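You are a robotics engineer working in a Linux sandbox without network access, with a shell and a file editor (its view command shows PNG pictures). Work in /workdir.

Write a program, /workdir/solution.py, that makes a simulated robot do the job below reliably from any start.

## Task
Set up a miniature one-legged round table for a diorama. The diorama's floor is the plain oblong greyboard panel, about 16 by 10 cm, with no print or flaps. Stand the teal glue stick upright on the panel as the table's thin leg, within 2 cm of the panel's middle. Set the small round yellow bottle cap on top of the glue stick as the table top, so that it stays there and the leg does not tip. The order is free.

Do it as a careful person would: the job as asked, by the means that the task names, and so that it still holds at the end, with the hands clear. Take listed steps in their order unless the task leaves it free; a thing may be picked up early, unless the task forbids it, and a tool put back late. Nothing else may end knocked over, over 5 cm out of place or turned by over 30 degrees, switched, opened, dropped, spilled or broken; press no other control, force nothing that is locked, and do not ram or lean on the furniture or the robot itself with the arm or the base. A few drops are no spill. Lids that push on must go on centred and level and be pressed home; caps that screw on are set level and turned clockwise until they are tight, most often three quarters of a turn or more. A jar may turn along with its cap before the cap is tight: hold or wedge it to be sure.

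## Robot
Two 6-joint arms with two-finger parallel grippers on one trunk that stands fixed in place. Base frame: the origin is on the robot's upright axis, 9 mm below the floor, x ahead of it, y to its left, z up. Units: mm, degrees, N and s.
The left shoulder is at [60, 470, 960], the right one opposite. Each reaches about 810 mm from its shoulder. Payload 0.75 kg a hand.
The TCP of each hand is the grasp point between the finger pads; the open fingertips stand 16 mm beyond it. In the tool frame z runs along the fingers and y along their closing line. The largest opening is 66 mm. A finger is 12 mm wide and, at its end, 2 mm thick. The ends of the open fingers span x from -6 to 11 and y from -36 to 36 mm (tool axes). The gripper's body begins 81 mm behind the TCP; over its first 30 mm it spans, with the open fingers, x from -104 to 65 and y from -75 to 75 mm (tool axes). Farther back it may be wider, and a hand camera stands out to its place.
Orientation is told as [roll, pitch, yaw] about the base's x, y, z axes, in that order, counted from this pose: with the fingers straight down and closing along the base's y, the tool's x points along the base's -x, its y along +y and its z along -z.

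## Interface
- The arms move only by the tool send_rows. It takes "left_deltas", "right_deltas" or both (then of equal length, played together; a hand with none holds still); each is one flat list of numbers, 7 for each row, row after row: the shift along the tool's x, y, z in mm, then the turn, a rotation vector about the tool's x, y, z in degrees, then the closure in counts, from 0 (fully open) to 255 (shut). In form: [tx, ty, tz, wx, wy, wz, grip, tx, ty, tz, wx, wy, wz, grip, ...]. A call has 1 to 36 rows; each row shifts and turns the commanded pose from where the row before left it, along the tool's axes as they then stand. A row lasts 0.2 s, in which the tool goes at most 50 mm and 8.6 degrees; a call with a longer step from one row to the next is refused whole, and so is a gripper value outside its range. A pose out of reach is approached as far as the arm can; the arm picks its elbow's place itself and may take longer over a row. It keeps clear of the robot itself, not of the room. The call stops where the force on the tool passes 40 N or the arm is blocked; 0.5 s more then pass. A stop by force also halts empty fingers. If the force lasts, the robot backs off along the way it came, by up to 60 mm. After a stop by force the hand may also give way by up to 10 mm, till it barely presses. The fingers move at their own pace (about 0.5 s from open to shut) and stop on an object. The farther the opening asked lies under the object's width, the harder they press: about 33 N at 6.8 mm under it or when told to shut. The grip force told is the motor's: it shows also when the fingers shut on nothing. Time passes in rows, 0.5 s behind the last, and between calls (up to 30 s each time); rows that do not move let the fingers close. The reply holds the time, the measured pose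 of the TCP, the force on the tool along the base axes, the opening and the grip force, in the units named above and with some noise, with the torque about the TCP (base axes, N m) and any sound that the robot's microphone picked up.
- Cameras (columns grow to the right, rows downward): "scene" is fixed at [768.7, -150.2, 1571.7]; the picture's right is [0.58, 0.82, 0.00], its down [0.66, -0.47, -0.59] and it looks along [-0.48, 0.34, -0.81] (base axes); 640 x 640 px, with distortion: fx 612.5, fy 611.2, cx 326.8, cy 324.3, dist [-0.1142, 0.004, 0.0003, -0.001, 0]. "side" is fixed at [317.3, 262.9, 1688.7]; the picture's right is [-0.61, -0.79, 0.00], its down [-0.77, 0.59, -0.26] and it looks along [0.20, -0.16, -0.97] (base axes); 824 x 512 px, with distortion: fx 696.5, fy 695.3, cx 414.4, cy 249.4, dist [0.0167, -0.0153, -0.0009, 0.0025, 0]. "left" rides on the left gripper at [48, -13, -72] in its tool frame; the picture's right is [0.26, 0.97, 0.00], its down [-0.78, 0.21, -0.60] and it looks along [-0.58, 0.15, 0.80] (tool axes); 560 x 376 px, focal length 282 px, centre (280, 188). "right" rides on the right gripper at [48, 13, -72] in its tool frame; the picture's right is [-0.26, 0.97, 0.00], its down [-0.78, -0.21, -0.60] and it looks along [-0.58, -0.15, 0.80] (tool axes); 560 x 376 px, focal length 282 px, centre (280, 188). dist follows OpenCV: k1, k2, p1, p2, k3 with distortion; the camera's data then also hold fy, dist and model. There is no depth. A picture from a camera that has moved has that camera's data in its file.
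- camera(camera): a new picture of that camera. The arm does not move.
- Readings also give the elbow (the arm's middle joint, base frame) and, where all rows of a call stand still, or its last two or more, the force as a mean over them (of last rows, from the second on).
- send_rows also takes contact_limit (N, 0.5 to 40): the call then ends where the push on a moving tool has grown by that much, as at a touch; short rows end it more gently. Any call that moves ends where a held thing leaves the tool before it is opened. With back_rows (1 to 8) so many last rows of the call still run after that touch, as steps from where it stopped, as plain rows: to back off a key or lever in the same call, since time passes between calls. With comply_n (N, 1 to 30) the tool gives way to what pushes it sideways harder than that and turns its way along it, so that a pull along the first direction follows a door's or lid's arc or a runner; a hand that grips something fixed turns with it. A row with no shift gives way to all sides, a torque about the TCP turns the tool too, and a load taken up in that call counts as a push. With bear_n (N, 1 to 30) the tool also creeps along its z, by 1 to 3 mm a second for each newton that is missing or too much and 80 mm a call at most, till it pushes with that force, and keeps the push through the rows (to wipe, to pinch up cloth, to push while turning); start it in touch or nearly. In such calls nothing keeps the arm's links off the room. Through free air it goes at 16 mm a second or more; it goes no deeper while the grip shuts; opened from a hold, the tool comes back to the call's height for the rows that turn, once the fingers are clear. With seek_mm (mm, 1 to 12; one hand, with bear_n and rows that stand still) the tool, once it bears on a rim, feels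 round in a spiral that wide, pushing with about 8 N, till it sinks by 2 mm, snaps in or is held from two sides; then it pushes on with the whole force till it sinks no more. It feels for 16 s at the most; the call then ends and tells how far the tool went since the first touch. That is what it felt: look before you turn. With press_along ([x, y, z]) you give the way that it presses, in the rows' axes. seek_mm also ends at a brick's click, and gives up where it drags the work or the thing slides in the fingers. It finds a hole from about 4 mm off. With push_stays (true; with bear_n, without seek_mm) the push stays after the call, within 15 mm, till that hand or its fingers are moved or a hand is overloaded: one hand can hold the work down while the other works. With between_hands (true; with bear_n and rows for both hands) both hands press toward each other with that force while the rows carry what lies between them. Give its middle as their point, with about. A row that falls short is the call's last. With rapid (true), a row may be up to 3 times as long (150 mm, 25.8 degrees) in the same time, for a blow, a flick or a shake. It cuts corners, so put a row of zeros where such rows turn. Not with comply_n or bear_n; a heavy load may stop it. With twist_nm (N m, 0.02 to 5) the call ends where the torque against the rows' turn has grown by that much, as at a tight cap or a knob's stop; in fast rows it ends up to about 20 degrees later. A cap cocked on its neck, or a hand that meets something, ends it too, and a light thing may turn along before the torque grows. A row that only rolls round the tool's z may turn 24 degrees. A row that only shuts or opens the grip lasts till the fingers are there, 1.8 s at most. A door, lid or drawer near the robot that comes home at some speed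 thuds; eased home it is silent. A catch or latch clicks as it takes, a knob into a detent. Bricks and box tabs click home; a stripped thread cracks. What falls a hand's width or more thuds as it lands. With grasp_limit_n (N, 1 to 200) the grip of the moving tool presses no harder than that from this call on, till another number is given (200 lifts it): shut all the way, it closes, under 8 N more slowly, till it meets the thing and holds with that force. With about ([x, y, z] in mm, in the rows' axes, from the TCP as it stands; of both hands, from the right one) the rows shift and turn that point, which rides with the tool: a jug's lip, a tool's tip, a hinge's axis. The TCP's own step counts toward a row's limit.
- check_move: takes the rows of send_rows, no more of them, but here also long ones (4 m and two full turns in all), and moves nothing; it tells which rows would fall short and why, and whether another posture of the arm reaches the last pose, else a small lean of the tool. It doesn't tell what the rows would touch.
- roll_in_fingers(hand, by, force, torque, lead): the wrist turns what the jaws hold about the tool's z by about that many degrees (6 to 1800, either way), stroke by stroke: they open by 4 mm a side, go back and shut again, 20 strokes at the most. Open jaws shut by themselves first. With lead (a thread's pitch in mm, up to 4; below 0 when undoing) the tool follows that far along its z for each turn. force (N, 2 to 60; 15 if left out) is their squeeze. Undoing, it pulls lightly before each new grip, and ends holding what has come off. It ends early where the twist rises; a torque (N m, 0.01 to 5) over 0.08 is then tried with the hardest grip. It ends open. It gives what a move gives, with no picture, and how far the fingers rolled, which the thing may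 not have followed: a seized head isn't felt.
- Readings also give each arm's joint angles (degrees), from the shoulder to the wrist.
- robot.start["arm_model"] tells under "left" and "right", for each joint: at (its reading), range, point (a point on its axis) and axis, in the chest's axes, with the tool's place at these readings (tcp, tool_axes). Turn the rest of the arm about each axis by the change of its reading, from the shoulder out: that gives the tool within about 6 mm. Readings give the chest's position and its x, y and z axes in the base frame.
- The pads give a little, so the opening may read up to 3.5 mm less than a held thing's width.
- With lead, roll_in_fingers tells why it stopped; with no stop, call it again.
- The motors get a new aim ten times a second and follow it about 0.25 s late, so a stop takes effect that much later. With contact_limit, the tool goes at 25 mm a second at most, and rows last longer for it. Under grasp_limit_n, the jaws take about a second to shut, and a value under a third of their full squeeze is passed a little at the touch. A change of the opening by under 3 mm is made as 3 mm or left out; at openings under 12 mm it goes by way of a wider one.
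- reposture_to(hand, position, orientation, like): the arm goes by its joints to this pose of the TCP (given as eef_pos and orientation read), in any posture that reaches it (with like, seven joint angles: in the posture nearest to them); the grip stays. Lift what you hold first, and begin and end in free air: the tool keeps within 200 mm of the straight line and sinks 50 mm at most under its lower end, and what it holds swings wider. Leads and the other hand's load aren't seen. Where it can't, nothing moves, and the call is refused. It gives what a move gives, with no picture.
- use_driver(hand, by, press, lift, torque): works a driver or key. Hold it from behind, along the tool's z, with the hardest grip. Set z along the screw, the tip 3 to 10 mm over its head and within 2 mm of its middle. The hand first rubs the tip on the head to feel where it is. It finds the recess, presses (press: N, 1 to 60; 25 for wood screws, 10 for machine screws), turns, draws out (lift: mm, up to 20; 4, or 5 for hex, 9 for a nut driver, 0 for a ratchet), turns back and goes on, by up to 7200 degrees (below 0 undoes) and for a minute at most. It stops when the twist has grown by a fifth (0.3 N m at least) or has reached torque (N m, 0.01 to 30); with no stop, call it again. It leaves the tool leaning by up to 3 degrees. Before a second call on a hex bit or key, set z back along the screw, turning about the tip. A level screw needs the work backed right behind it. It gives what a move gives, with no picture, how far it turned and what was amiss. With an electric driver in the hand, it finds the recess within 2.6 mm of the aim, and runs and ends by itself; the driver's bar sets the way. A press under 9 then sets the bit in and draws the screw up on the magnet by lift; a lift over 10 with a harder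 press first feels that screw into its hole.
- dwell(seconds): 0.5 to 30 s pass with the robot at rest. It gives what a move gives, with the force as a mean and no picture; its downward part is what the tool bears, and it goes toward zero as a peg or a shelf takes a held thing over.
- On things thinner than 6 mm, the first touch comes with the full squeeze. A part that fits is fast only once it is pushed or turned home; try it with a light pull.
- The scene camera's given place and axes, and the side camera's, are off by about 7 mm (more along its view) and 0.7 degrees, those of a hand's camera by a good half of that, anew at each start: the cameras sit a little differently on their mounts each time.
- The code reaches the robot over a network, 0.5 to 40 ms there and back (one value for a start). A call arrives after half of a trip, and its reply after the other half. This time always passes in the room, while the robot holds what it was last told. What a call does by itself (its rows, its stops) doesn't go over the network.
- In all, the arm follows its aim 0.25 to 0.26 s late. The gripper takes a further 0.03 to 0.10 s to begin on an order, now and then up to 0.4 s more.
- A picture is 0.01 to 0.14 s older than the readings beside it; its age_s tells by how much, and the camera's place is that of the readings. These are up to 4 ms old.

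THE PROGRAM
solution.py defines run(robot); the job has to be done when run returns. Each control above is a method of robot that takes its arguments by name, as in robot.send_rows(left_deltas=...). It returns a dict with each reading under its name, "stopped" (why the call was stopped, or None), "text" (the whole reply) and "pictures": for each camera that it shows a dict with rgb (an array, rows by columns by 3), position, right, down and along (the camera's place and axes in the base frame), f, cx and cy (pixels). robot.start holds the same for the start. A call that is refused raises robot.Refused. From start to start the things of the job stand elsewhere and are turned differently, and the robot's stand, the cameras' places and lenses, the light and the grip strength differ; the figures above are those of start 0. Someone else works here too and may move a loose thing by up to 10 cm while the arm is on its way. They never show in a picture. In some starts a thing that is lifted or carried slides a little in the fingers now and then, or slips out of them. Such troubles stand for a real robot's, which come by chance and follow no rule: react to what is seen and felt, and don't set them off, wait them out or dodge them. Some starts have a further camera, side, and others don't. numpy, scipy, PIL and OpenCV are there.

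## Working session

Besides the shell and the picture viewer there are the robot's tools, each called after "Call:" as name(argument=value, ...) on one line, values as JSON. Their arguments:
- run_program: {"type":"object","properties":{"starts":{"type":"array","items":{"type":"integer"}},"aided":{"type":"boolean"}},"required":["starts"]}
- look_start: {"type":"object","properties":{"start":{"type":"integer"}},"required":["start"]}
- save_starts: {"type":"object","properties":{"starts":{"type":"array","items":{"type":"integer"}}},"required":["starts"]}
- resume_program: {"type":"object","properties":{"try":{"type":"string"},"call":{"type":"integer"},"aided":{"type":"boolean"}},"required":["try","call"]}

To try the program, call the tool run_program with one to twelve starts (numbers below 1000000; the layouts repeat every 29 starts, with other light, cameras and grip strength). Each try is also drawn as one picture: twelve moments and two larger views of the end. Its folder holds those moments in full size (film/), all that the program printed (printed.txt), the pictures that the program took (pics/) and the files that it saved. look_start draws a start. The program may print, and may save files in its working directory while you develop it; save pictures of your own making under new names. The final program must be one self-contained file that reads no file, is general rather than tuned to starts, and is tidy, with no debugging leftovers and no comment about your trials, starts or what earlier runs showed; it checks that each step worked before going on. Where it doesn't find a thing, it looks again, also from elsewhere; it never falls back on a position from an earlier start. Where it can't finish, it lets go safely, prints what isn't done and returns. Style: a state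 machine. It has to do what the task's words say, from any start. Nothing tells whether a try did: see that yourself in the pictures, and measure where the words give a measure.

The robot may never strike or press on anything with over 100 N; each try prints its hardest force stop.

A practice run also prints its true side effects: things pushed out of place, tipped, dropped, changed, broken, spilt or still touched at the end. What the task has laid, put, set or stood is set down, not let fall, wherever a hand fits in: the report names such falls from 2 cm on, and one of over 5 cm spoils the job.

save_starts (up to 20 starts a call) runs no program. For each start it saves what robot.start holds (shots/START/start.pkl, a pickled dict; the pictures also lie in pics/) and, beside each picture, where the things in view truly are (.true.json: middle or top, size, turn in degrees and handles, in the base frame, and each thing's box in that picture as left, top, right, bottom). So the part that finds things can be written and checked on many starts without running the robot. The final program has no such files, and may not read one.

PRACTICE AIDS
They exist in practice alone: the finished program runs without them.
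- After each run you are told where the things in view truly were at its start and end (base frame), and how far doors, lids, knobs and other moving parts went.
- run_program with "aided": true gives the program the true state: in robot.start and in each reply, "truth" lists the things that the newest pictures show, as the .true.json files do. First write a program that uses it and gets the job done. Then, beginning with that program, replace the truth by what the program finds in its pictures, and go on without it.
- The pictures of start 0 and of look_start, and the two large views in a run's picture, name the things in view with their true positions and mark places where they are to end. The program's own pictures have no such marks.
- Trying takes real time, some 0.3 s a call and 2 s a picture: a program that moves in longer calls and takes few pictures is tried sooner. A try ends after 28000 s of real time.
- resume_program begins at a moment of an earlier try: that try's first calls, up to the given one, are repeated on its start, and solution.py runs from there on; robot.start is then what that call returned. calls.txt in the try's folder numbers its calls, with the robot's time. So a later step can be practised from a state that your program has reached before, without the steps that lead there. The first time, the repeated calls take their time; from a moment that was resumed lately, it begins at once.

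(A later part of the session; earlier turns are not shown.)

```bash
cd /workdir && wc -l dev/p*.py dev/dbg.py && cat dev/build.sh dev/p0_head.py dev/dbg.py dev/p1_arm.py
```

```text
   97 dev/p0_head.py
  222 dev/p1_arm.py
  341 dev/p2_view.py
  200 dev/p3_things.py
  157 dev/p4_panel.py
  164 dev/p5_plan.py
  337 dev/p6_job.py
   17 dev/pan.py
    7 dev/pan2.py
   21 dev/plan.py
   12 dev/pm.py
   20 dev/probe_survey.py
   21 dev/dbg.py
 1616 total
cd /workdir; cat dev/p0_head.py dev/dbg.py dev/p[1-9]*.py > solution.py
"""Stand the glue stick on the greyboard panel and set the bottle cap on top of it.

The arms' readings are some degrees off, so every hand picture is tied to the other
pictures by the speckle of the bench top; that gives the hand's true pose.  The things
are measured in the same pictures, and a state machine (class Job) does the work.

Units are mm and degrees.  A pose is a 4 x 4 matrix in the base frame.
"""
import contextlib
import itertools
from dataclasses import dataclass, replace
from enum import Enum, auto

import cv2
import numpy as np
from scipy import ndimage
from scipy.optimize import least_squares
from scipy.spatial.transform import Rotation
from scipy.stats import siegelslopes

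UP = np.array([0.0, 0.0, 1.0])
FINGERS_DOWN = np.diag([-1.0, 1.0, -1.0])
FULL_GAP = 66.0
TIP_BEYOND_TCP = 16.0


class Setback(Exception):
    """A step did not work out; the job has to look again."""


# ------------------------------------------------------------------ geometry

def unit(vector):
    vector = np.asarray(vector, float)
    return vector / np.maximum(np.linalg.norm(vector, axis=-1, keepdims=True), 1e-9)


def length(vector):
    return float(np.linalg.norm(vector))


def heading(degrees):
    """The level unit vector at this angle from the base's x axis."""
    return np.array([np.cos(np.radians(degrees)), np.sin(np.radians(degrees)), 0.0])


def bearing(vector):
    return float(np.degrees(np.arctan2(vector[1], vector[0])))


def turn(rotation_vector):
    return cv2.Rodrigues(np.radians(np.asarray(rotation_vector, float)))[0]


def turn_of(matrix):
    return Rotation.from_matrix(matrix[:3, :3]).as_rotvec(degrees=True)


def swing_between(first, second):
    """The smallest rotation that takes one unit vector to another."""
    normal = np.cross(first, second)
    return turn(unit(normal) * np.degrees(np.arctan2(length(normal), first @ second)))


def make_pose(position, axes):
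    pose = np.eye(4)
    pose[:3, :3], pose[:3, 3] = axes, position
    return pose


def inverse(pose):
    return make_pose(-pose[:3, :3].T @ pose[:3, 3], pose[:3, :3].T)


def carry(pose, points):
    """Points given in the pose's own frame, in the outer frame."""
    return np.asarray(points, float) @ pose[:3, :3].T + pose[:3, 3]


def shifted(pose, shift):
    return make_pose(pose[:3, 3] + shift, pose[:3, :3])


def hand_axes(yaw, lean):
    """Tool axes with the fingers leaning from straight down toward the heading yaw."""
    return turn([0, 0, yaw]) @ turn([0, -lean, 0]) @ FINGERS_DOWN


def between(first, last, step, step_angle):
    """Poses on the straight way from first (left out) to last."""
    shift = last[:3, 3] - first[:3, 3]
    swing = turn_of(last[:3, :3] @ first[:3, :3].T)
    count = int(np.ceil(max(length(shift) / step, length(swing) / step_angle, 1)))
    return [make_pose(first[:3, 3] + part * shift, turn(part * swing) @ first[:3, :3])
            for part in np.arange(1, count + 1) / count]


import time, pickle, traceback  #DBG
LAGS, SHOTS, TAG, TRUTH, LINES = [], [], [''], {}, []  #DBG
def dbg(*a):  #DBG
    LINES.append(' '.join(str(np.round(x, 1).tolist() if isinstance(x, (np.ndarray, float, np.floating)) else x) for x in a))  #DBG
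def note_shot(job, view, reply):  #DBG
    TRUTH.update({t['name']: t for t in reply.get('truth') or []})  #DBG
    arm = job.arms.get(view.name)  #DBG
    SHOTS.append((view, reply['pictures'][view.name], dict(truth={n: TRUTH.get(n) for n in ('lid', 'glue stick', 'greyboard panel')}, tag=TAG[0], then=view.pose, mount=arm and arm.mount, joints=arm and arm.joints, gap=arm and arm.gap)))  #DBG
    if not view.fixed or not view.tied: dbg('   view', len(SHOTS) - 1, view.name, view.tied, view.info, job.bench.height, arm.offsets if arm else '')  #DBG
def versus(b, views=()):  #DBG
    if b is None: return None  #DBG
    t = TRUTH.get('lid' if b.kind is CAP else 'glue stick')  #DBG
    r = lambda x: np.round(x, 1).tolist()  #DBG
    return f"{r(b.middle)} tilt {r(b.tilt)} d {r(2 * b.radius)} h {r(b.height)} sup {r([b.support(v) for v in views])}" + (f" ERR {r(b.middle - t['centre'])} true tilt {t['tilt']} {t['size']}" if t else '')  #DBG
def true_offset():  #DBG
    return np.subtract(TRUTH['lid']['centre'], TRUTH['glue stick']['centre']) if 'lid' in TRUTH and 'glue stick' in TRUTH else None  #DBG
def debug_run(job):  #DBG
    try: job.run()  #DBG
    finally:  #DBG
        open('debug.txt', 'w').write('\n'.join(LINES) + '\n')  #DBG
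        pickle.dump(dict(height=job.bench.height, lags=LAGS, shots=[(v.name, p, v.pose, v.tied, t) for v, p, t in SHOTS]), open('log.pkl', 'wb'))  #DBG
# ------------------------------------------------------------------ the arms

class Kinematics:
    """One arm's joints: waist, shoulder, elbow, forearm roll, wrist pitch, wrist roll."""

    def __init__(self, model, chest):
        points = np.array(model["point"], float)
        shoulder, elbow, wrist = points[1], points[3], points[5]
        self.shoulder = shoulder + chest
        self.upper, self.fore = length(elbow - shoulder), length(wrist - elbow)
        self.hand = length(model["tcp"] - wrist)
        bend = np.degrees(np.arccos(unit(elbow - shoulder) @ unit(wrist - elbow)))
        crook = model["at"][3] - bend
        ranges = np.delete(np.array(model["range"], float), 2, axis=0)
        self.low, self.high = ranges.T + [0, crook, -crook, 0, 0, 0]

    def links(self, joints):
        """The places of the elbow and the wrist, and the forearm's axes."""
        waist = turn([0, 0, joints[0]])
        forearm = waist @ turn([0, joints[1] + joints[2], 0])
        elbow = self.shoulder + self.upper * (waist @ turn([0, joints[1], 0]))[:, 2]
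        return elbow, elbow + self.fore * forearm[:, 2], forearm

    def pose(self, joints):
        _, wrist, forearm = self.links(joints)
        axes = forearm @ turn([0, 0, joints[3]]) @ turn([0, joints[4], 0]) @ turn([0, 0, joints[5]])
        return make_pose(wrist + self.hand * axes[:, 2], axes)

    def joints(self, pose):
        """The elbow-up joints for a pose; the elbow comes out straight if it is too far."""
        wrist = pose[:3, 3] - self.hand * pose[:3, 2] - self.shoulder
        cosine = (wrist @ wrist - self.upper ** 2 - self.fore ** 2) / (2 * self.upper * self.fore)
        bend = np.arccos(np.clip(cosine, -1, 1))
        lift = np.arctan2(length(wrist[:2]), wrist[2]) - np.arctan2(
            self.fore * np.sin(bend), self.upper + self.fore * np.cos(bend))
        waist = bearing(wrist)
        rest = (turn([0, 0, waist]) @ turn([0, np.degrees(lift + bend), 0])).T @ pose[:3, :3]
        return np.array([waist, *np.degrees([
            lift, bend, np.arctan2(rest[1, 2], rest[0, 2]),
            np.arccos(np.clip(rest[2, 2], -1, 1)), np.arctan2(rest[2, 1], -rest[2, 0])])])

    def spare(self, joints):
        """Degrees left to the nearest joint limit, straight elbow or straight wrist."""
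        return min((joints - self.low).min(), (self.high - joints).min(),
                   joints[2] - 15.0, joints[4] - 8.0)

    def within_reach(self, pose):
        """The pose, drawn toward the shoulder if it would stretch the elbow too far."""
        wrist = pose[:3, 3] - self.hand * pose[:3, 2] - self.shoulder
        return shifted(pose, unit(wrist) * min(0.96 * (self.upper + self.fore) - length(wrist), 0))


class Arm:
    """Moves one hand to true poses, leading each joint by what sag and friction hold back."""

    USUAL_LEADS = ((-0.18, -2.3, -0.9, -0.25, -0.4, -0.6),      # while a joint turns back
                   (0.08, -0.1, -0.35, 0.15, 0.15, 0.4))        # while it turns forward
    TIP_CORNER = np.array([8.5, 0.0, 14.7])     # midway between the corners that the camera sees
    ROWS_PER_CALL = 36

    def __init__(self, robot, side):
        self.robot, self.side = robot, side
        self.kinematics = Kinematics(robot.start["arm_model"][side], robot.start["chest position"])
        self.take_readings(robot.start)
        self.commanded = self.read_pose
        self.closure = 0.0
        self.leads = np.array(self.USUAL_LEADS)
        self.offsets = np.zeros(6)      # the true joint angles less the read ones
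        self.mount = np.eye(4)          # the camera in the tool frame
        self.mount_shifts = []
        self.sighting = None            # the camera's last view, with the joints as then read

    def take_readings(self, reply):
        axes = Rotation.from_euler("xyz", reply[self.side + "_orientation"], degrees=True)
        self.read_pose = make_pose(reply[self.side + "_eef_pos"], axes.as_matrix() @ FINGERS_DOWN)
        self.joints = self.kinematics.joints(self.read_pose)
        self.posture = [float(angle) for angle in reply[self.side + "_joint angles"]]
        self.gap = reply[self.side + "_finger_gap"]
        self.reply = reply  #DBG

    @property
    def pose(self):
        return self.kinematics.pose(self.joints + self.offsets)

    def joints_for(self, pose):
        return self.kinematics.joints(pose) - self.offsets

    def note_view(self, view):
        """Take in a new view of this hand's camera; gives the camera's move since the last."""
        step = np.eye(4)
        if self.sighting:
            step = inverse(self.sighting[0].pose) @ self.pose @ self.mount
        self.sighting = view, self.joints
        told = inverse(self.read_pose) @ view.told
        if self.gap > FULL_GAP - 3:
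            corners = carry(inverse(told), self.TIP_CORNER + np.outer([-0.5, 0.5], [0, self.gap, 0]))
            rays = np.array([told[:3, :3] @ view.fingertip(corner) for corner in corners])
            rays /= np.linalg.norm(rays[:, ::2], axis=1, keepdims=True)
            tips = told[:3, 3] + rays * self.gap / max(rays[1, 1] - rays[0, 1], 0.1)
            shift = self.TIP_CORNER - tips.mean(axis=0)
            if length((tips[1] - tips[0])[::2]) < 1.5 and length(shift) < 12:
                self.mount_shifts.append(shift)
            dbg('   mount', self.side, shift, length((tips[1] - tips[0])[::2]))  #DBG
        self.mount = shifted(told, np.median(self.mount_shifts or [np.zeros(3)], axis=0))
        return step

    def correct_offsets(self):
        """Make the joint offsets agree with where the last view was truly taken from."""
        if not self.sighting:
            return
        view, joints = self.sighting
        undo = self.mount @ inverse(view.pose)

        def misfit(offsets):
            error = undo @ self.kinematics.pose(joints + offsets)
            return np.r_[error[:3, 3] / 0.02, turn_of(error) / 0.01, offsets / 2]
        self.offsets = least_squares(misfit, self.offsets, method="lm").x

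    def accept(self, reply):
        self.take_readings(reply)
        if reply["stopped"]:
            self.commanded = self.read_pose
            dbg('STOP', reply['text'][:400])  #DBG
            raise Setback("the %s arm was stopped (%s)" % (self.side, reply["stopped"]))

    def rise_afresh(self, rise):
        """Go straight up to a pose given outright, so that the commanded pose is known again."""
        pose = self.kinematics.within_reach(shifted(self.read_pose, UP * rise))
        angles = Rotation.from_matrix(pose[:3, :3] @ FINGERS_DOWN).as_euler("xyz", degrees=True)
        try:
            reply = self.robot.reposture_to(hand=self.side, position=pose[:3, 3].tolist(),
                                            orientation=angles.tolist(), like=self.posture)
        except self.robot.Refused:
            dbg('REFUSED reposture')  #DBG
            return self.send([pose])
        self.commanded = pose
        self.accept(reply)

    def send(self, poses, **options):
        """Play commanded poses, each in one row where the limits of a row allow it."""
        rows = []
        for goal in poses:
            for pose in between(self.commanded, goal, 48, 8.3):
                step = inverse(self.commanded) @ pose
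                rows.append([*step[:3, 3], *turn_of(step), self.closure])
                self.commanded = pose
        for first in range(0, len(rows), self.ROWS_PER_CALL):
            deltas = np.ravel(rows[first:first + self.ROWS_PER_CALL]).tolist()
            self.accept(self.robot.send_rows(**{self.side + "_deltas": deltas}, **options))

    def follow(self, path, learn=True):
        """Go through joint sets, one a row; in free air, learn the leads from where it ends."""
        last, run = self.joints, np.zeros(6)
        lead, poses = self.kinematics.joints(self.commanded) - last, []
        for joints in path:
            if self.kinematics.spare(joints) < -6:
                raise Setback("the way is out of the %s arm's reach" % self.side)
            step, last = joints - last, joints
            run = np.where(step * run < 0, step, run + step)
            lead += (np.choose(step > 0, self.leads) - lead) * np.clip(np.abs(step) / 0.15, 0, 1)
            poses.append(self.kinematics.pose(joints + lead))
        self.send(poses + poses[-1:])
        LAGS.append((self.side, self.joints, run, last + lead - self.joints, last - self.joints, learn))  #DBG
        for joint in np.flatnonzero((np.abs(run) > 0.4) & learn):
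            self.leads[int(run[joint] > 0), joint] = (last + lead - self.joints)[joint]

    def move(self, *goals, step=25.0, learn=True):
        """Go in straight lines through true poses, step mm a row."""
        poses = [self.pose]
        for goal in goals:
            poses += between(poses[-1], goal, step, 7.0)
        self.follow([self.joints_for(pose) for pose in poses[1:]], learn)
        dbg('   move', self.side, goals[-1][:3, 3], 'miss', self.pose[:3, 3] - goals[-1][:3, 3], turn_of(self.pose @ inverse(goals[-1])), 'F', np.linalg.norm(self.reply[self.side + '_ft_force']), 'q', self.joints.round())  #DBG

    def sweep_to(self, goal):
        """Poses on the straight way to the goal, turning as the joints' limits allow."""
        first, last = self.joints + self.offsets, self.kinematics.joints(goal)
        count = 2 + int(max(length((goal - self.pose)[:3, 3]) / 22, np.abs(last - first).max() / 6))
        return [make_pose(position, self.kinematics.pose(joints)[:3, :3]) for position, joints in
                zip(np.linspace(self.pose[:3, 3], goal[:3, 3], count), np.linspace(first, last, count))]

    def levers(self, point):
        """How far a point of the tool goes for a degree of each joint (3 x 6)."""
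        places = [carry(self.kinematics.pose(self.joints + self.offsets + step), point)
                  for step in np.eye(6) * 0.01]
        return (places - carry(self.pose, point)).T / 0.01

    def aim_over(self, point, target):
        """Trim the wrist until sinking will take a point of the tool to the target.

        The wrist's short lever gives the finest steps; each trim takes a run-up from above,
        because a joint that starts from rest jumps.  Gives the miss that is left.
        """
        for trims_left in range(5, -1, -1):
            levers, offset = self.levers(point), target - carry(self.pose, point)
            miss = offset - levers[:, 1] * offset[2] / levers[2, 1]
            dbg('   trim', miss, offset[2])  #DBG
            if not 0.35 < length(miss) < 5 or not trims_left:
                return length(miss)
            change = np.zeros(6)
            change[3:5] = np.linalg.solve(levers[:, [1, 3, 4]], offset)[1:].clip(-4, 4)
            change[np.linalg.norm(levers * change, axis=0) < 0.2] = 0
            run_up = np.copysign(1.0, levers[2]) * (change != 0)
            self.follow([self.joints + change + part * run_up for part in (1, 1, 0.55, 0.2, 0)])

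    def sink(self, point, depth):
        """Lower a point of the tool by the shoulder alone, so that no other joint stirs."""
        change = np.eye(6)[1] * depth / -self.levers(point)[2, 1]
        self.follow([self.joints + part * change for part in np.linspace(0, 1, 8)[1:]], learn=False)

    def aim_gap(self, gap):
        """Let the fingers go to this opening along with the next move."""
        self.closure = 255.0 * (1 - min(gap, FULL_GAP) / FULL_GAP)

    def set_gap(self, gap, force=200.0):
        """Move the fingers, with the joints first eased so that the jolt cannot shift them."""
        lead = self.kinematics.joints(self.commanded) - self.joints
        self.send([self.kinematics.pose(self.joints + 0.3 * lead + 0.7 * self.leads.mean(axis=0))])
        self.aim_gap(gap)
        self.send([self.commanded] * 4, grasp_limit_n=force)
```

```bash
cd /workdir && cat dev/p2_view.py dev/p3_things.py
```

```text
# ------------------------------------------------------------------ pictures and the bench

def blur(image, sigma):
    return cv2.GaussianBlur(image, (0, 0), sigma)


def disc(radius):
    return cv2.getStructuringElement(cv2.MORPH_ELLIPSE, (2 * radius + 1, 2 * radius + 1))


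def sample(image, pixels):
    """The image's values at a two-dimensional array of (column, row) places; 0 outside."""
    return cv2.remap(image, pixels.astype(np.float32), None, cv2.INTER_LINEAR)


def level_grid(low, high, cell, height):
    x, y = np.mgrid[low[0]:high[0]:cell, low[1]:high[1]:cell]
    return np.dstack([x, y, np.full_like(x, height)])


class View:
    """One picture, its colours scaled to the bench's white, and its camera's pose."""

    def __init__(self, name, picture):
        self.name = name
        self.fixed = name not in ("left", "right")
        axes = np.array([picture["right"], picture["down"], picture["along"]], float).T
        self.told = make_pose(picture["position"], Rotation.from_matrix(axes).as_matrix())
        self.pose = self.told
        self.focal = np.array([picture["f"], picture.get("fy", picture["f"])], float)
        self.centre = np.array([picture["cx"], picture["cy"]], float) - 0.5
        self.distortion = np.array(picture.get("dist", [0] * 5), float)
        rgb = np.asarray(picture["rgb"], np.float32)
        grey = rgb.mean(axis=2)
        self.rgb = rgb / np.median(rgb[grey >= 0.7 * np.percentile(grey, 95)], axis=0).clip(1)
        self.grey = self.rgb.mean(axis=2)
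        self.soft = blur(self.rgb, 1.0)
        pale = self.soft.min(axis=2) > np.maximum(0.33, 0.5 * self.soft.max(axis=2))
        self.pale = cv2.erode(pale.astype(np.float32), disc(3))
        red, green, blue = np.moveaxis(self.soft, 2, 0)
        cool = np.minimum(green, blue) * (blue < 1.45 * green)
        teal = cool > 1.3 * red + 0.03
        teal = ndimage.binary_propagation(teal, mask=teal | (cool > 1.15 * red + 0.022) & (red < 0.5))
        yellow = (blue < 0.7 * green - 0.025) & (green > 0.74 * red) & (green < 1.1 * red)
        dark = (self.soft.max(axis=2) < 0.3) & ~teal & ~yellow
        self.masks = {"teal": np.uint8(teal), "yellow": np.uint8(yellow), "dark": np.uint8(dark)}
        self.outlines = {"teal": self.outline("teal", 0), "yellow": self.outline("yellow", 2)}
        self.tied = False
        self.info = []  #DBG

    def outline(self, colour, lacking):
        """Exact edge points of one colour's patches, left out where something may hide them."""
        mask = cv2.morphologyEx(self.masks[colour], cv2.MORPH_CLOSE, disc(1))
        contours = cv2.findContours(mask, cv2.RETR_EXTERNAL, cv2.CHAIN_APPROX_NONE)[0]
        points = np.concatenate([[[0, 0]]] + [c[:, 0] for c in contours if len(c) > 12])
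        slope_down, slope_right = np.gradient(blur(np.float32(mask), 1.5))
        outward = -unit(np.dstack([slope_right, slope_down])[points[:, 1], points[:, 0]])
        offsets = np.arange(-4, 5.1, 0.5)
        lines = points[:, None] + offsets[:, None] * outward[:, None]
        profile = sample(self.soft[..., lacking].copy(), lines)
        rise = np.maximum(profile[:, 2:] - profile[:, :-2], 0)
        peak = np.maximum(rise - 0.6 * rise.max(axis=1, keepdims=True), 1e-9)
        points = points + outward * (peak @ offsets[1:-1] / peak.sum(axis=1))[:, None]
        hiding = self.masks["yellow"] if self.fixed else self.masks["yellow"] | self.masks["dark"]
        clear = sample(1 - hiding, lines[:, -3:]).all(axis=1)
        return points[clear & (rise.max(axis=1) > 0.02)]

    def patches(self, colour):
        """The middle and the area of each patch of one colour."""
        _, _, stats, middles = cv2.connectedComponentsWithStats(self.masks[colour])
        return [(m, area) for m, area in zip(middles[1:], stats[1:, cv2.CC_STAT_AREA]) if area >= 30]

    def fingertip(self, expected):
        """The direction of a finger's outermost corner near an expected one, in camera axes."""
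        near = expected[:2] / expected[2] * self.focal + self.centre
        window = cv2.circle(np.zeros(self.grey.shape, np.uint8), np.intp(near), 45, 1, -1)
        labels = cv2.connectedComponents(window * (self.soft.max(axis=2) < 0.4))[1]
        finger = np.bincount(labels.ravel(), minlength=2)[1:].argmax() + 1
        pixels = np.r_[np.argwhere(labels == finger)[:, ::-1], [[0, 9999]]]
        corner = pixels[np.argmin(pixels @ [0.5 * np.sign(expected[0]), 1])]
        return np.r_[(corner - self.centre) / self.focal, 1]

    def marked(self, colour, points):
        return sample(self.masks[colour], self.project(np.reshape(points, (1, -1, 3))))[0] > 0

    @property
    def eye(self):
        return self.pose[:3, 3]

    def project(self, points):
        local = (points - self.eye) @ self.pose[:3, :3]
        depth = np.maximum(local[..., 2], 1e-3)
        x, y = local[..., 0] / depth, local[..., 1] / depth
        if self.distortion.any():
            k1, k2, p1, p2, k3 = self.distortion
            x, y = np.clip(x, -3, 3), np.clip(y, -3, 3)
            r2 = np.minimum(x * x + y * y, 1.2)
            gain = 1 + r2 * (k1 + r2 * (k2 + r2 * k3))
            x, y = (x * gain + 2 * p1 * x * y + p2 * (r2 + 2 * x * x),
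                    y * gain + 2 * p2 * x * y + p1 * (r2 + 2 * y * y))
        return np.clip(np.stack([x, y], axis=-1) * self.focal + self.centre, -9999, 9999)

    def shows(self, points, margin=0):
        pixels = self.project(points)
        return ((pixels >= margin) & (pixels <= np.array(self.grey.shape[::-1]) - 1 - margin)).all(-1)

    def rays(self, pixels):
        """Unit directions in the base frame through these pixels."""
        flat = ((np.asarray(pixels, float) - self.centre) / self.focal).reshape(-1, 1, 2)
        flat = cv2.undistortPoints(flat, np.eye(3), self.distortion)[:, 0]
        return unit(np.c_[flat, np.ones(len(flat))]) @ self.pose[:3, :3].T

    def at_height(self, pixels, height):
        rays = self.rays(pixels)
        return self.eye + rays * ((height - self.eye[2]) / np.minimum(rays[:, 2:], -0.02))

    def grain(self, points):
        """About how many mm of a level surface one pixel covers at these points."""
        offset = points - self.eye
        slant = np.linalg.norm(offset, axis=-1) / np.maximum(-offset[..., 2], 1)
        return np.abs(offset @ self.pose[:3, 2]) / self.focal[0] * slant ** 0.75

    def bench_points(self, height):
        """A loose raster of the points where this picture may show the bench top."""
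        rows, columns = np.nonzero(self.pale[::12, ::12])
        pixels = np.r_[np.c_[columns, rows] * 12, [self.centre]]
        points = self.at_height(pixels, height)
        return points[self.grain(points) < 4.0]

    def speckle(self, grid, cell, contrast=0.025):
        """The fine pattern of the pale surfaces on a level grid, and where it is valid."""
        pixels, grain = self.project(grid), self.grain(grid)
        valid = ((sample(self.pale, pixels) > 0.99) & (grain < 3 * cell)).astype(np.float32)
        shade = np.log(self.grey + 0.03)
        coarse = np.clip(cell / grain / 1.5 - 0.6, 0, 1).astype(np.float32)
        shade = coarse * sample(blur(shade, 1.2), pixels) + (1 - coarse) * sample(shade, pixels)
        fine, wide = (blur(shade * valid, s) / (blur(valid, s) + 1e-6) for s in (1.0, 4.0))
        return np.tanh((fine - wide) / contrast) * valid, valid


def match_patches(first, second, size, reach):
    """Where patches of one speckle image lie in another: places, shifts and weights."""
    (image, valid), (other, other_valid) = first, second
    other = np.pad(other, reach)
    covered = cv2.blur(valid * cv2.dilate(other_valid, np.ones((reach, reach))), (size, size)) > 0.65
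    places, shifts, weights = [], [], []
    for row in range(0, image.shape[0] - size, size // 2):
        for column in range(0, image.shape[1] - size, size // 2):
            if not covered[row + size // 2, column + size // 2]:
                continue
            patch = image[row:row + size, column:column + size]
            window = other[row:row + size + 2 * reach, column:column + size + 2 * reach]
            likeness = cv2.matchTemplate(window, patch, cv2.TM_CCORR_NORMED)
            _, best, _, (c, r) = cv2.minMaxLoc(likeness)
            if best < 0.45 or min(r, c) == 0 or max(r, c) == 2 * reach:
                continue
            near = likeness[r - 1:r + 2, c - 1:c + 2]
            mixed = (near[0, 2] + near[2, 0] - near[0, 0] - near[2, 2]) / 4
            sharpness = np.array([[2 * best - near[0, 1] - near[2, 1], mixed],
                                  [mixed, 2 * best - near[1, 0] - near[1, 2]]])
            if np.linalg.eigvalsh(sharpness)[0] < 0.02:
                continue
            slope = np.array([near[2, 1] - near[0, 1], near[1, 2] - near[1, 0]]) / 2
            places.append(np.array([row, column]) + ndimage.center_of_mass(patch ** 2))
            shifts.append(np.array([r, c]) - reach + np.linalg.solve(sharpness, slope))
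            weights.append(np.linalg.cholesky(sharpness * 25 * best / (1.1 - best)).T)
    return np.reshape(places, (-1, 2)), np.reshape(shifts, (-1, 2)), np.reshape(weights, (-1, 2, 2))


class Tie:
    """Spots of the bench top that two views both show."""

    def __init__(self, view, other, points, other_points, weights):
        self.views = (view, other)
        self.rays = carry(inverse(view.pose), points)
        self.other_rays = carry(inverse(other.pose), other_points)
        self.weights = weights * (view.eye[2] - points[0, 2])

    def misfit(self, height, pose, other_pose):
        def spots(camera, rays):
            rays = rays @ camera[:3, :3].T
            return camera[:2, 3] + rays[:, :2] * ((height - camera[2, 3]) / rays[:, 2:])
        apart = spots(pose, self.rays) - spots(other_pose, self.other_rays)
        return np.einsum("nij,nj->ni", self.weights, apart / (pose[2, 3] - height))

    def trust(self, misfit):
        return 1 / np.sqrt(1 + (misfit ** 2).sum(axis=1, keepdims=True) / 1.5) ** 1.5

    def agreeing(self, height):
        misfit = self.misfit(height, *(view.pose for view in self.views))
        return int((np.linalg.norm(misfit, axis=1) < 2).sum())


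class Expectation:
    """A camera's expected pose: in the base frame, or else as seen from a second view."""

    def __init__(self, views, pose, shift, angle):
        self.views, self.undo = views, inverse(pose)
        self.spread = np.array([[shift] * 3, [angle] * 3])

    def misfit(self, _, pose, origin=np.eye(4)):
        error = self.undo @ inverse(origin) @ pose
        angles = np.degrees(cv2.Rodrigues(error[:3, :3])[0][:, 0])
        return np.array([error[:3, 3], angles]) / self.spread

    def trust(self, _):
        return 1.0


class Bench:
    """The bench top's height and the true poses of all pictures, adjusted together."""

    ADJUSTED = 20       # so many of the newest views stay free

    def __init__(self, height):
        self.height = height
        self.views, self.links = [], []

    def last_view(self, name):
        return next((view for view in reversed(self.views) if view.name == name), None)

    def add(self, view, step=np.eye(4)):
        """Find a view's true pose; step is its camera's move since its last picture."""
        last, travel = self.last_view(view.name), length(step[:3, 3]) + 3 * length(turn_of(step))
        if last is None:
            spread = (5.0, 0.45) if view.fixed else (7.0, 3.0)
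            self.links.append(Expectation((view,), view.told, *spread))
        else:
            spread = (0.02, 0.002) if view.fixed else (0.4 + 0.012 * travel, 0.1 + 0.002 * travel)
            self.links.append(Expectation((view, last), step, *spread))
            view.pose = last.pose @ step
        known = last is not None and last.tied
        others = [] if known and view.fixed else self.partners(view)
        self.views.append(view)
        if others:
            self.register(view, others, widely=not known or travel > 60)
        view.tied = view.tied or (known and travel < 150)
        return view

    def register(self, view, others, widely):
        free = self.views[-self.ADJUSTED:]
        before = self.height, [other.pose for other in free]
        if widely:
            self.adjust([view], self.rough_ties(view, others[:3]))
        for reach, adjusted in ((7, [view]), (3, free)):
            ties = list(filter(None, (self.tie(view, other, reach) for other in others)))
            self.adjust(adjusted, ties)
        good = [tie for tie in ties if tie.agreeing(self.height) >= max(8, 0.5 * len(tie.rays))]
        view.info = [(self.views.index(t.views[1]), t.agreeing(self.height), len(t.rays)) for t in ties]  #DBG
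        self.links += good
        for tie in good:
            tie.views[0].tied = tie.views[1].tied = True
        if not good:
            self.height = before[0]
            for other, pose in zip(free, before[1]):
                other.pose = pose
        elif len(good) < len(ties):
            self.adjust(free)

    def partners(self, view):
        """The earlier views that show this view's part of the bench best, from different places."""
        points = view.bench_points(self.height)
        if len(points) < 20:
            return []

        def worth(other):
            seen = sample(other.pale, other.project(points[None]))[0]
            return float(np.mean(seen / np.maximum(other.grain(points), 0.8 + view.grain(points) / 2)))
        others = [other for other in self.views if not (view.fixed and other.name == view.name)]
        chosen = []
        for other in sorted([o for o in others if o.tied] or others, key=worth, reverse=True):
            if all(length(other.eye - taken.eye) > 45 for taken in chosen):
                chosen.append(other)
        if chosen and not chosen[0].tied:
            return chosen[:1]
        return chosen[:3] + [other for other in chosen[3:] if other.fixed][:1]

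    def matches(self, view, other, cell, size, reach):
        points = view.bench_points(self.height)
        points = points[(view.grain(points) < 3 * cell) & other.shows(points, -30)]
        if len(points) < 20:
            return np.zeros((0, 3)), np.zeros((0, 3)), np.zeros((0, 2, 2))
        margin = (reach + 6) * cell
        grid = level_grid(points.min(0) - margin, points.max(0) + margin, cell, self.height)
        places, shifts, weights = match_patches(
            view.speckle(grid, cell), other.speckle(grid, cell), size, reach)
        here, there = (grid[0, 0] + np.pad(p * cell, ((0, 0), (0, 1))) for p in (places, places + shifts))
        return here, there, weights / cell

    def tie(self, view, other, reach):
        above = max(view.eye[2], other.eye[2]) - self.height
        here, there, weights = self.matches(view, other, np.clip(above / 220, 0.7, 1.4), 26, reach)
        return Tie(view, other, here, there, weights) if len(here) >= 8 else None

    def rough_ties(self, view, others):
        """Ties from a wide search, cut down to the matches that agree with each other."""
        cell = np.clip((view.eye[2] - self.height) / 160, 1.2, 2.0)
        ties = []
        for other in others:
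            here, there, weights = self.matches(view, other, cell, 28, 40)
            if len(here) < 8:
                continue
            _, agree = cv2.estimateAffine2D(here[:, :2].copy(), there[:, :2].copy(),
                                            ransacReprojThreshold=2.5 * cell, maxIters=5000)
            agree = agree[:, 0] > 0
            if agree.sum() >= max(8, 0.2 * len(here)):
                ties.append(Tie(view, other, here[agree], there[agree], weights[agree] / 2))
        return ties

    def adjust(self, free, trial_ties=()):
        """Gauss-Newton steps on the free views' poses and, if all views are free, the height."""
        slots = {id(view): 6 * index for index, view in enumerate(free)}
        links = [link for link in [*self.links, *trial_ties] if any(id(v) in slots for v in link.views)]

        def nudged(pose, change):
            return make_pose(pose[:3, 3] + change[:3], turn(change[3:]) @ pose[:3, :3])
        for round_ in range(12):
            normal, pull = np.eye(6 * len(free) + 1) * 1e-6, np.zeros(6 * len(free) + 1)
            normal[-1, -1] = 1e-4 if len(free) == len(self.views) else 1e12
            for link in links:
                poses = [view.pose for view in link.views]
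                misfit = link.misfit(self.height, *poses)
                trust = 1.0 if len(free) == 1 and round_ == 0 else link.trust(misfit)
                columns, changed = [-1], [link.misfit(self.height + 1e-3, *poses)]
                for index, view in enumerate(link.views):
                    for axis in range(6 * (id(view) in slots)):
                        moved = list(poses)
                        moved[index] = nudged(view.pose, np.eye(6)[axis] * 1e-3)
                        columns.append(slots[id(view)] + axis)
                        changed.append(link.misfit(self.height, *moved))
                slopes = ((np.array(changed) - misfit) * trust).reshape(len(columns), -1) / 1e-3
                normal[np.ix_(columns, columns)] += slopes @ slopes.T
                pull[columns] -= slopes @ (misfit * trust).ravel()
            change = np.linalg.solve(normal, pull)
            self.height += change[-1]
            for view in free:
                view.pose = nudged(view.pose, change[slots[id(view)]:][:6])
            if np.abs(change).max() < 0.05 and round_ > 0:
                break


# ------------------------------------------------------------------ the stick and the cap

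ROUND = np.array([heading(angle)[:2] for angle in range(0, 360, 8)]) * 1.0016


def across(axis):
    """Two unit vectors at right angles to the axis; the first is level if the axis is."""
    first = unit(np.cross(UP if abs(axis[2]) < 0.7 else [0, 1, 0], axis))
    return np.array([first, np.cross(axis, first)])


def hull_distance(corners, pixels):
    """How far pixels lie outside the convex hull of the corners (below 0: inside)."""
    hull = corners[cv2.convexHull(np.float32(corners), returnPoints=False)[:, 0]]
    outward = unit(np.roll(hull, -1, axis=0) - hull) @ [[0, -1], [1, 0]]
    return (pixels @ outward.T - (hull * outward).sum(axis=1)).max(axis=1)


@dataclass(frozen=True)
class Kind:
    name: str
    colour: str
    bands: tuple        # the coloured stretches, as parts of the height; the widest first
    rounding: float     # of the top edge
    radius: float       # usual size, the first guess for the measured one
    height: float
    grip_part: float    # where it is gripped, as a part of the height
    grip_force: float


STICK = Kind("glue stick", "teal", ((0.62, 1.0), (0.175, 0.205)), 3.0, 12.3, 96.0, 0.77, 22.0)
CAP = Kind("bottle cap", "yellow", ((0.0, 1.0),), 1.5, 15.6, 12.5, 0.5, 12.0)


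@dataclass(frozen=True)
class Cylinder:
    kind: Kind
    middle: np.ndarray
    axis: np.ndarray    # from the foot to the top
    radius: float
    height: float
    size_doubt: float = 0.06

    def at(self, part):
        return self.middle + np.multiply.outer((np.asarray(part) - 0.5) * self.height, self.axis)

    @property
    def foot(self):
        return self.at(0.0)

    @property
    def top(self):
        return self.at(1.0)

    @property
    def tilt(self):
        return float(np.degrees(np.arccos(np.clip(self.axis[2], -1, 1))))

    @property
    def lying(self):
        return self.tilt > 60

    @property
    def lowest(self):
        drop = abs(self.axis[2]) * self.height / 2 + length(self.axis[:2]) * self.radius
        return self.middle[2] - drop

    def moved(self, pose):
        return replace(self, middle=carry(pose, self.middle), axis=pose[:3, :3] @ self.axis)

    def outline_distance(self, view, pixels):
        """How far pixels lie outside the coloured parts as this view would show them."""
        ring, edge = ROUND @ across(self.axis), self.kind.rounding
        eye_part = (view.eye - self.foot) @ self.axis / self.height
        distances = []
        for low, high in self.kind.bands:
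            circles = [(low, 0), (high, 0)] if high < 1 else [(low, 0)] + [
                (1 - edge * (1 - np.sin(a)) / self.height, edge * (1 - np.cos(a)))
                for a in np.radians([0, 30, 60, 90])]
            circles = [view.project(self.at(part) + ring * (self.radius - less)) for part, less in circles]
            distance = hull_distance(np.concatenate(circles), pixels)
            if eye_part < low and low > 0:
                distance = np.maximum(distance, -hull_distance(circles[0], pixels))
            if eye_part > high and high < 1:
                distance = np.maximum(distance, -hull_distance(circles[-1], pixels))
            distances.append(distance)
        return np.min(distances, axis=0)

    def pixels_per_mm(self, view):
        return view.focal[0] / max((self.middle - view.eye) @ view.pose[:3, 2], 40.0)

    def support(self, view):
        """From -1 (the view shows that it is not there) to 1 (its whole outline is there)."""
        low, high = self.kind.bands[0]
        core = self.at(np.linspace(low, high, 5)[1:-1])
        sideways = unit(np.cross(self.axis, self.middle - view.eye)) * self.radius * 0.6
        core = np.concatenate([core, core + sideways, core - sideways])
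        hidden = ~view.shows(core, 2) | view.marked("dark", core) | view.marked("yellow", core)
        wrong = ~hidden & ~view.marked(self.kind.colour, core)
        scale = self.pixels_per_mm(view)
        distance = self.outline_distance(view, view.outlines[self.kind.colour])
        around = (5.6 * self.radius + (high - low) * self.height) * scale
        return min((np.abs(distance) < 1 + 0.7 * scale).sum() / around, 1.0) - wrong.mean()

    def evidence(self, views):
        return sum(self.support(view) for view in views)

    def silhouette(self, view):
        """The corners of the whole thing's outline in a view, with a little to spare."""
        rim = ROUND @ across(self.axis) * (self.radius + 3)
        return cv2.convexHull(np.int32(view.project(np.r_[self.at(-0.03) + rim, self.at(1.03) + rim])))

    def fit(self, views, shifts, swings, reach, size=0.0):
        """Fit to the outlines within reach mm.  It may be off by about each of the shifts,
        by each of the swings (rotation vectors about where it is gripped) and in its size.
        """
        shifts, swings = np.reshape(shifts, (-1, 3)), np.reshape(swings, (-1, 3))
        pivot = self.at(self.kind.grip_part)

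        def changed(amounts):
            growth, shift, swing = np.split(amounts, [2, 2 + len(shifts)])
            radius, height = np.exp(growth * size) * (self.radius, self.height)
            grown, axes = replace(self, radius=radius, height=height), turn(swing @ swings)
            shift = shift @ shifts + UP * (self.lowest - grown.lowest)
            return grown.moved(make_pose(pivot + shift - axes @ pivot, axes))

        def misfit(amounts, chosen):
            body, parts = changed(amounts), [amounts]
            for view, pixels, soft in chosen:
                distance = body.outline_distance(view, pixels)
                eased = np.sign(distance) * soft * np.sqrt(np.log1p((distance / soft) ** 2))
                parts.append(eased * min(1.0, 6 / np.sqrt(len(pixels))))
            return np.concatenate(parts)

        amounts = np.zeros(2 + len(shifts) + len(swings))
        for near in (reach, reach / 2, 1.0):
            body, chosen = changed(amounts), []
            for view in views:
                pixels, limit = view.outlines[self.kind.colour], 2 + near * body.pixels_per_mm(view)
                pixels = pixels[np.abs(body.outline_distance(view, pixels)) < limit]
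                if len(pixels) >= 8:
                    chosen.append((view, pixels, limit / 5))
            amounts = least_squares(misfit, amounts, args=(chosen,), max_nfev=20, ftol=1e-4).x
        return changed(amounts)

    def fit_resting(self, views, reach=10.0):
        """Fit a thing that stands or lies on a level top."""
        return self.fit(views, 20 * np.eye(3)[:2], [20 * UP] * self.lying, reach, self.size_doubt)

    def fit_perched(self, views):
        """Fit a thing that may sit at any height and tilt."""
        return self.fit(views, 10 * np.eye(3), 25 * np.eye(3)[:2], 10.0)

    def fit_held(self, views, tool_axes):
        """Fit a thing that can only slide and pivot between the fingers."""
        return self.fit(views, (tool_axes * [4, 1, 4]).T, (tool_axes * [0.5, 4, 0.5]).T, 12.0)


def guesses(like, view, level):
    """Ways in which a thing like this one could rest on the bench to give the view's patches."""
    low, high = like.kind.bands[0]
    for pixel, area in view.patches(like.kind.colour):
        spot = view.at_height([pixel], level + like.height * (low + high) / 2)[0]
        standing = replace(like, middle=np.r_[spot[:2], level + like.height / 2], axis=UP)
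        if not 0.3 < area / (np.pi * (like.radius * standing.pixels_per_mm(view)) ** 2) < 5:
            continue
        yield [standing]
        if like.kind is STICK:
            spot = view.at_height([pixel], level + like.radius)[0]
            yield [replace(like, middle=spot - axis * like.height * (low + high - 1) / 2, axis=axis)
                   for axis in map(heading, range(0, 360, 10))]


def ring_shows(stick, views):
    """How much more teal the stick's thin ring looks than the white on both sides of it."""
    total = 0.0
    for view in views:
        points = stick.at(np.linspace(-0.1, 0.45, 23))
        toward = view.eye - points
        points = points + unit(toward - np.outer(toward @ stick.axis, stick.axis)) * stick.radius
        red, green, blue = sample(view.soft, view.project(points[None]))[0].T
        teal = np.maximum(np.minimum(green, blue) - red, -0.02)
        total += max((teal[4:-4] - np.maximum(teal[:-8], teal[8:])).max(), 0)
    return total


def find_cylinder(like, views, level):
    """The best supported resting place of the stick or the cap, or None."""
    def merit(body):
        ring = 5 * ring_shows(body, views) if body.kind is STICK else 0
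        return body.evidence(views) + ring

    rough = [max(group, key=merit) for view in views for group in guesses(like, view, level)]
    rough = sorted((body for body in rough if 150 < body.middle[0] < 950), key=merit, reverse=True)
    found = [body.fit_resting(views) for body in rough[:5]]
    found = [body for body in found if abs(np.log(body.radius / like.kind.radius)) < 0.2
             and body.evidence(views) > 0.9]
    return max(found, key=merit, default=None)
```

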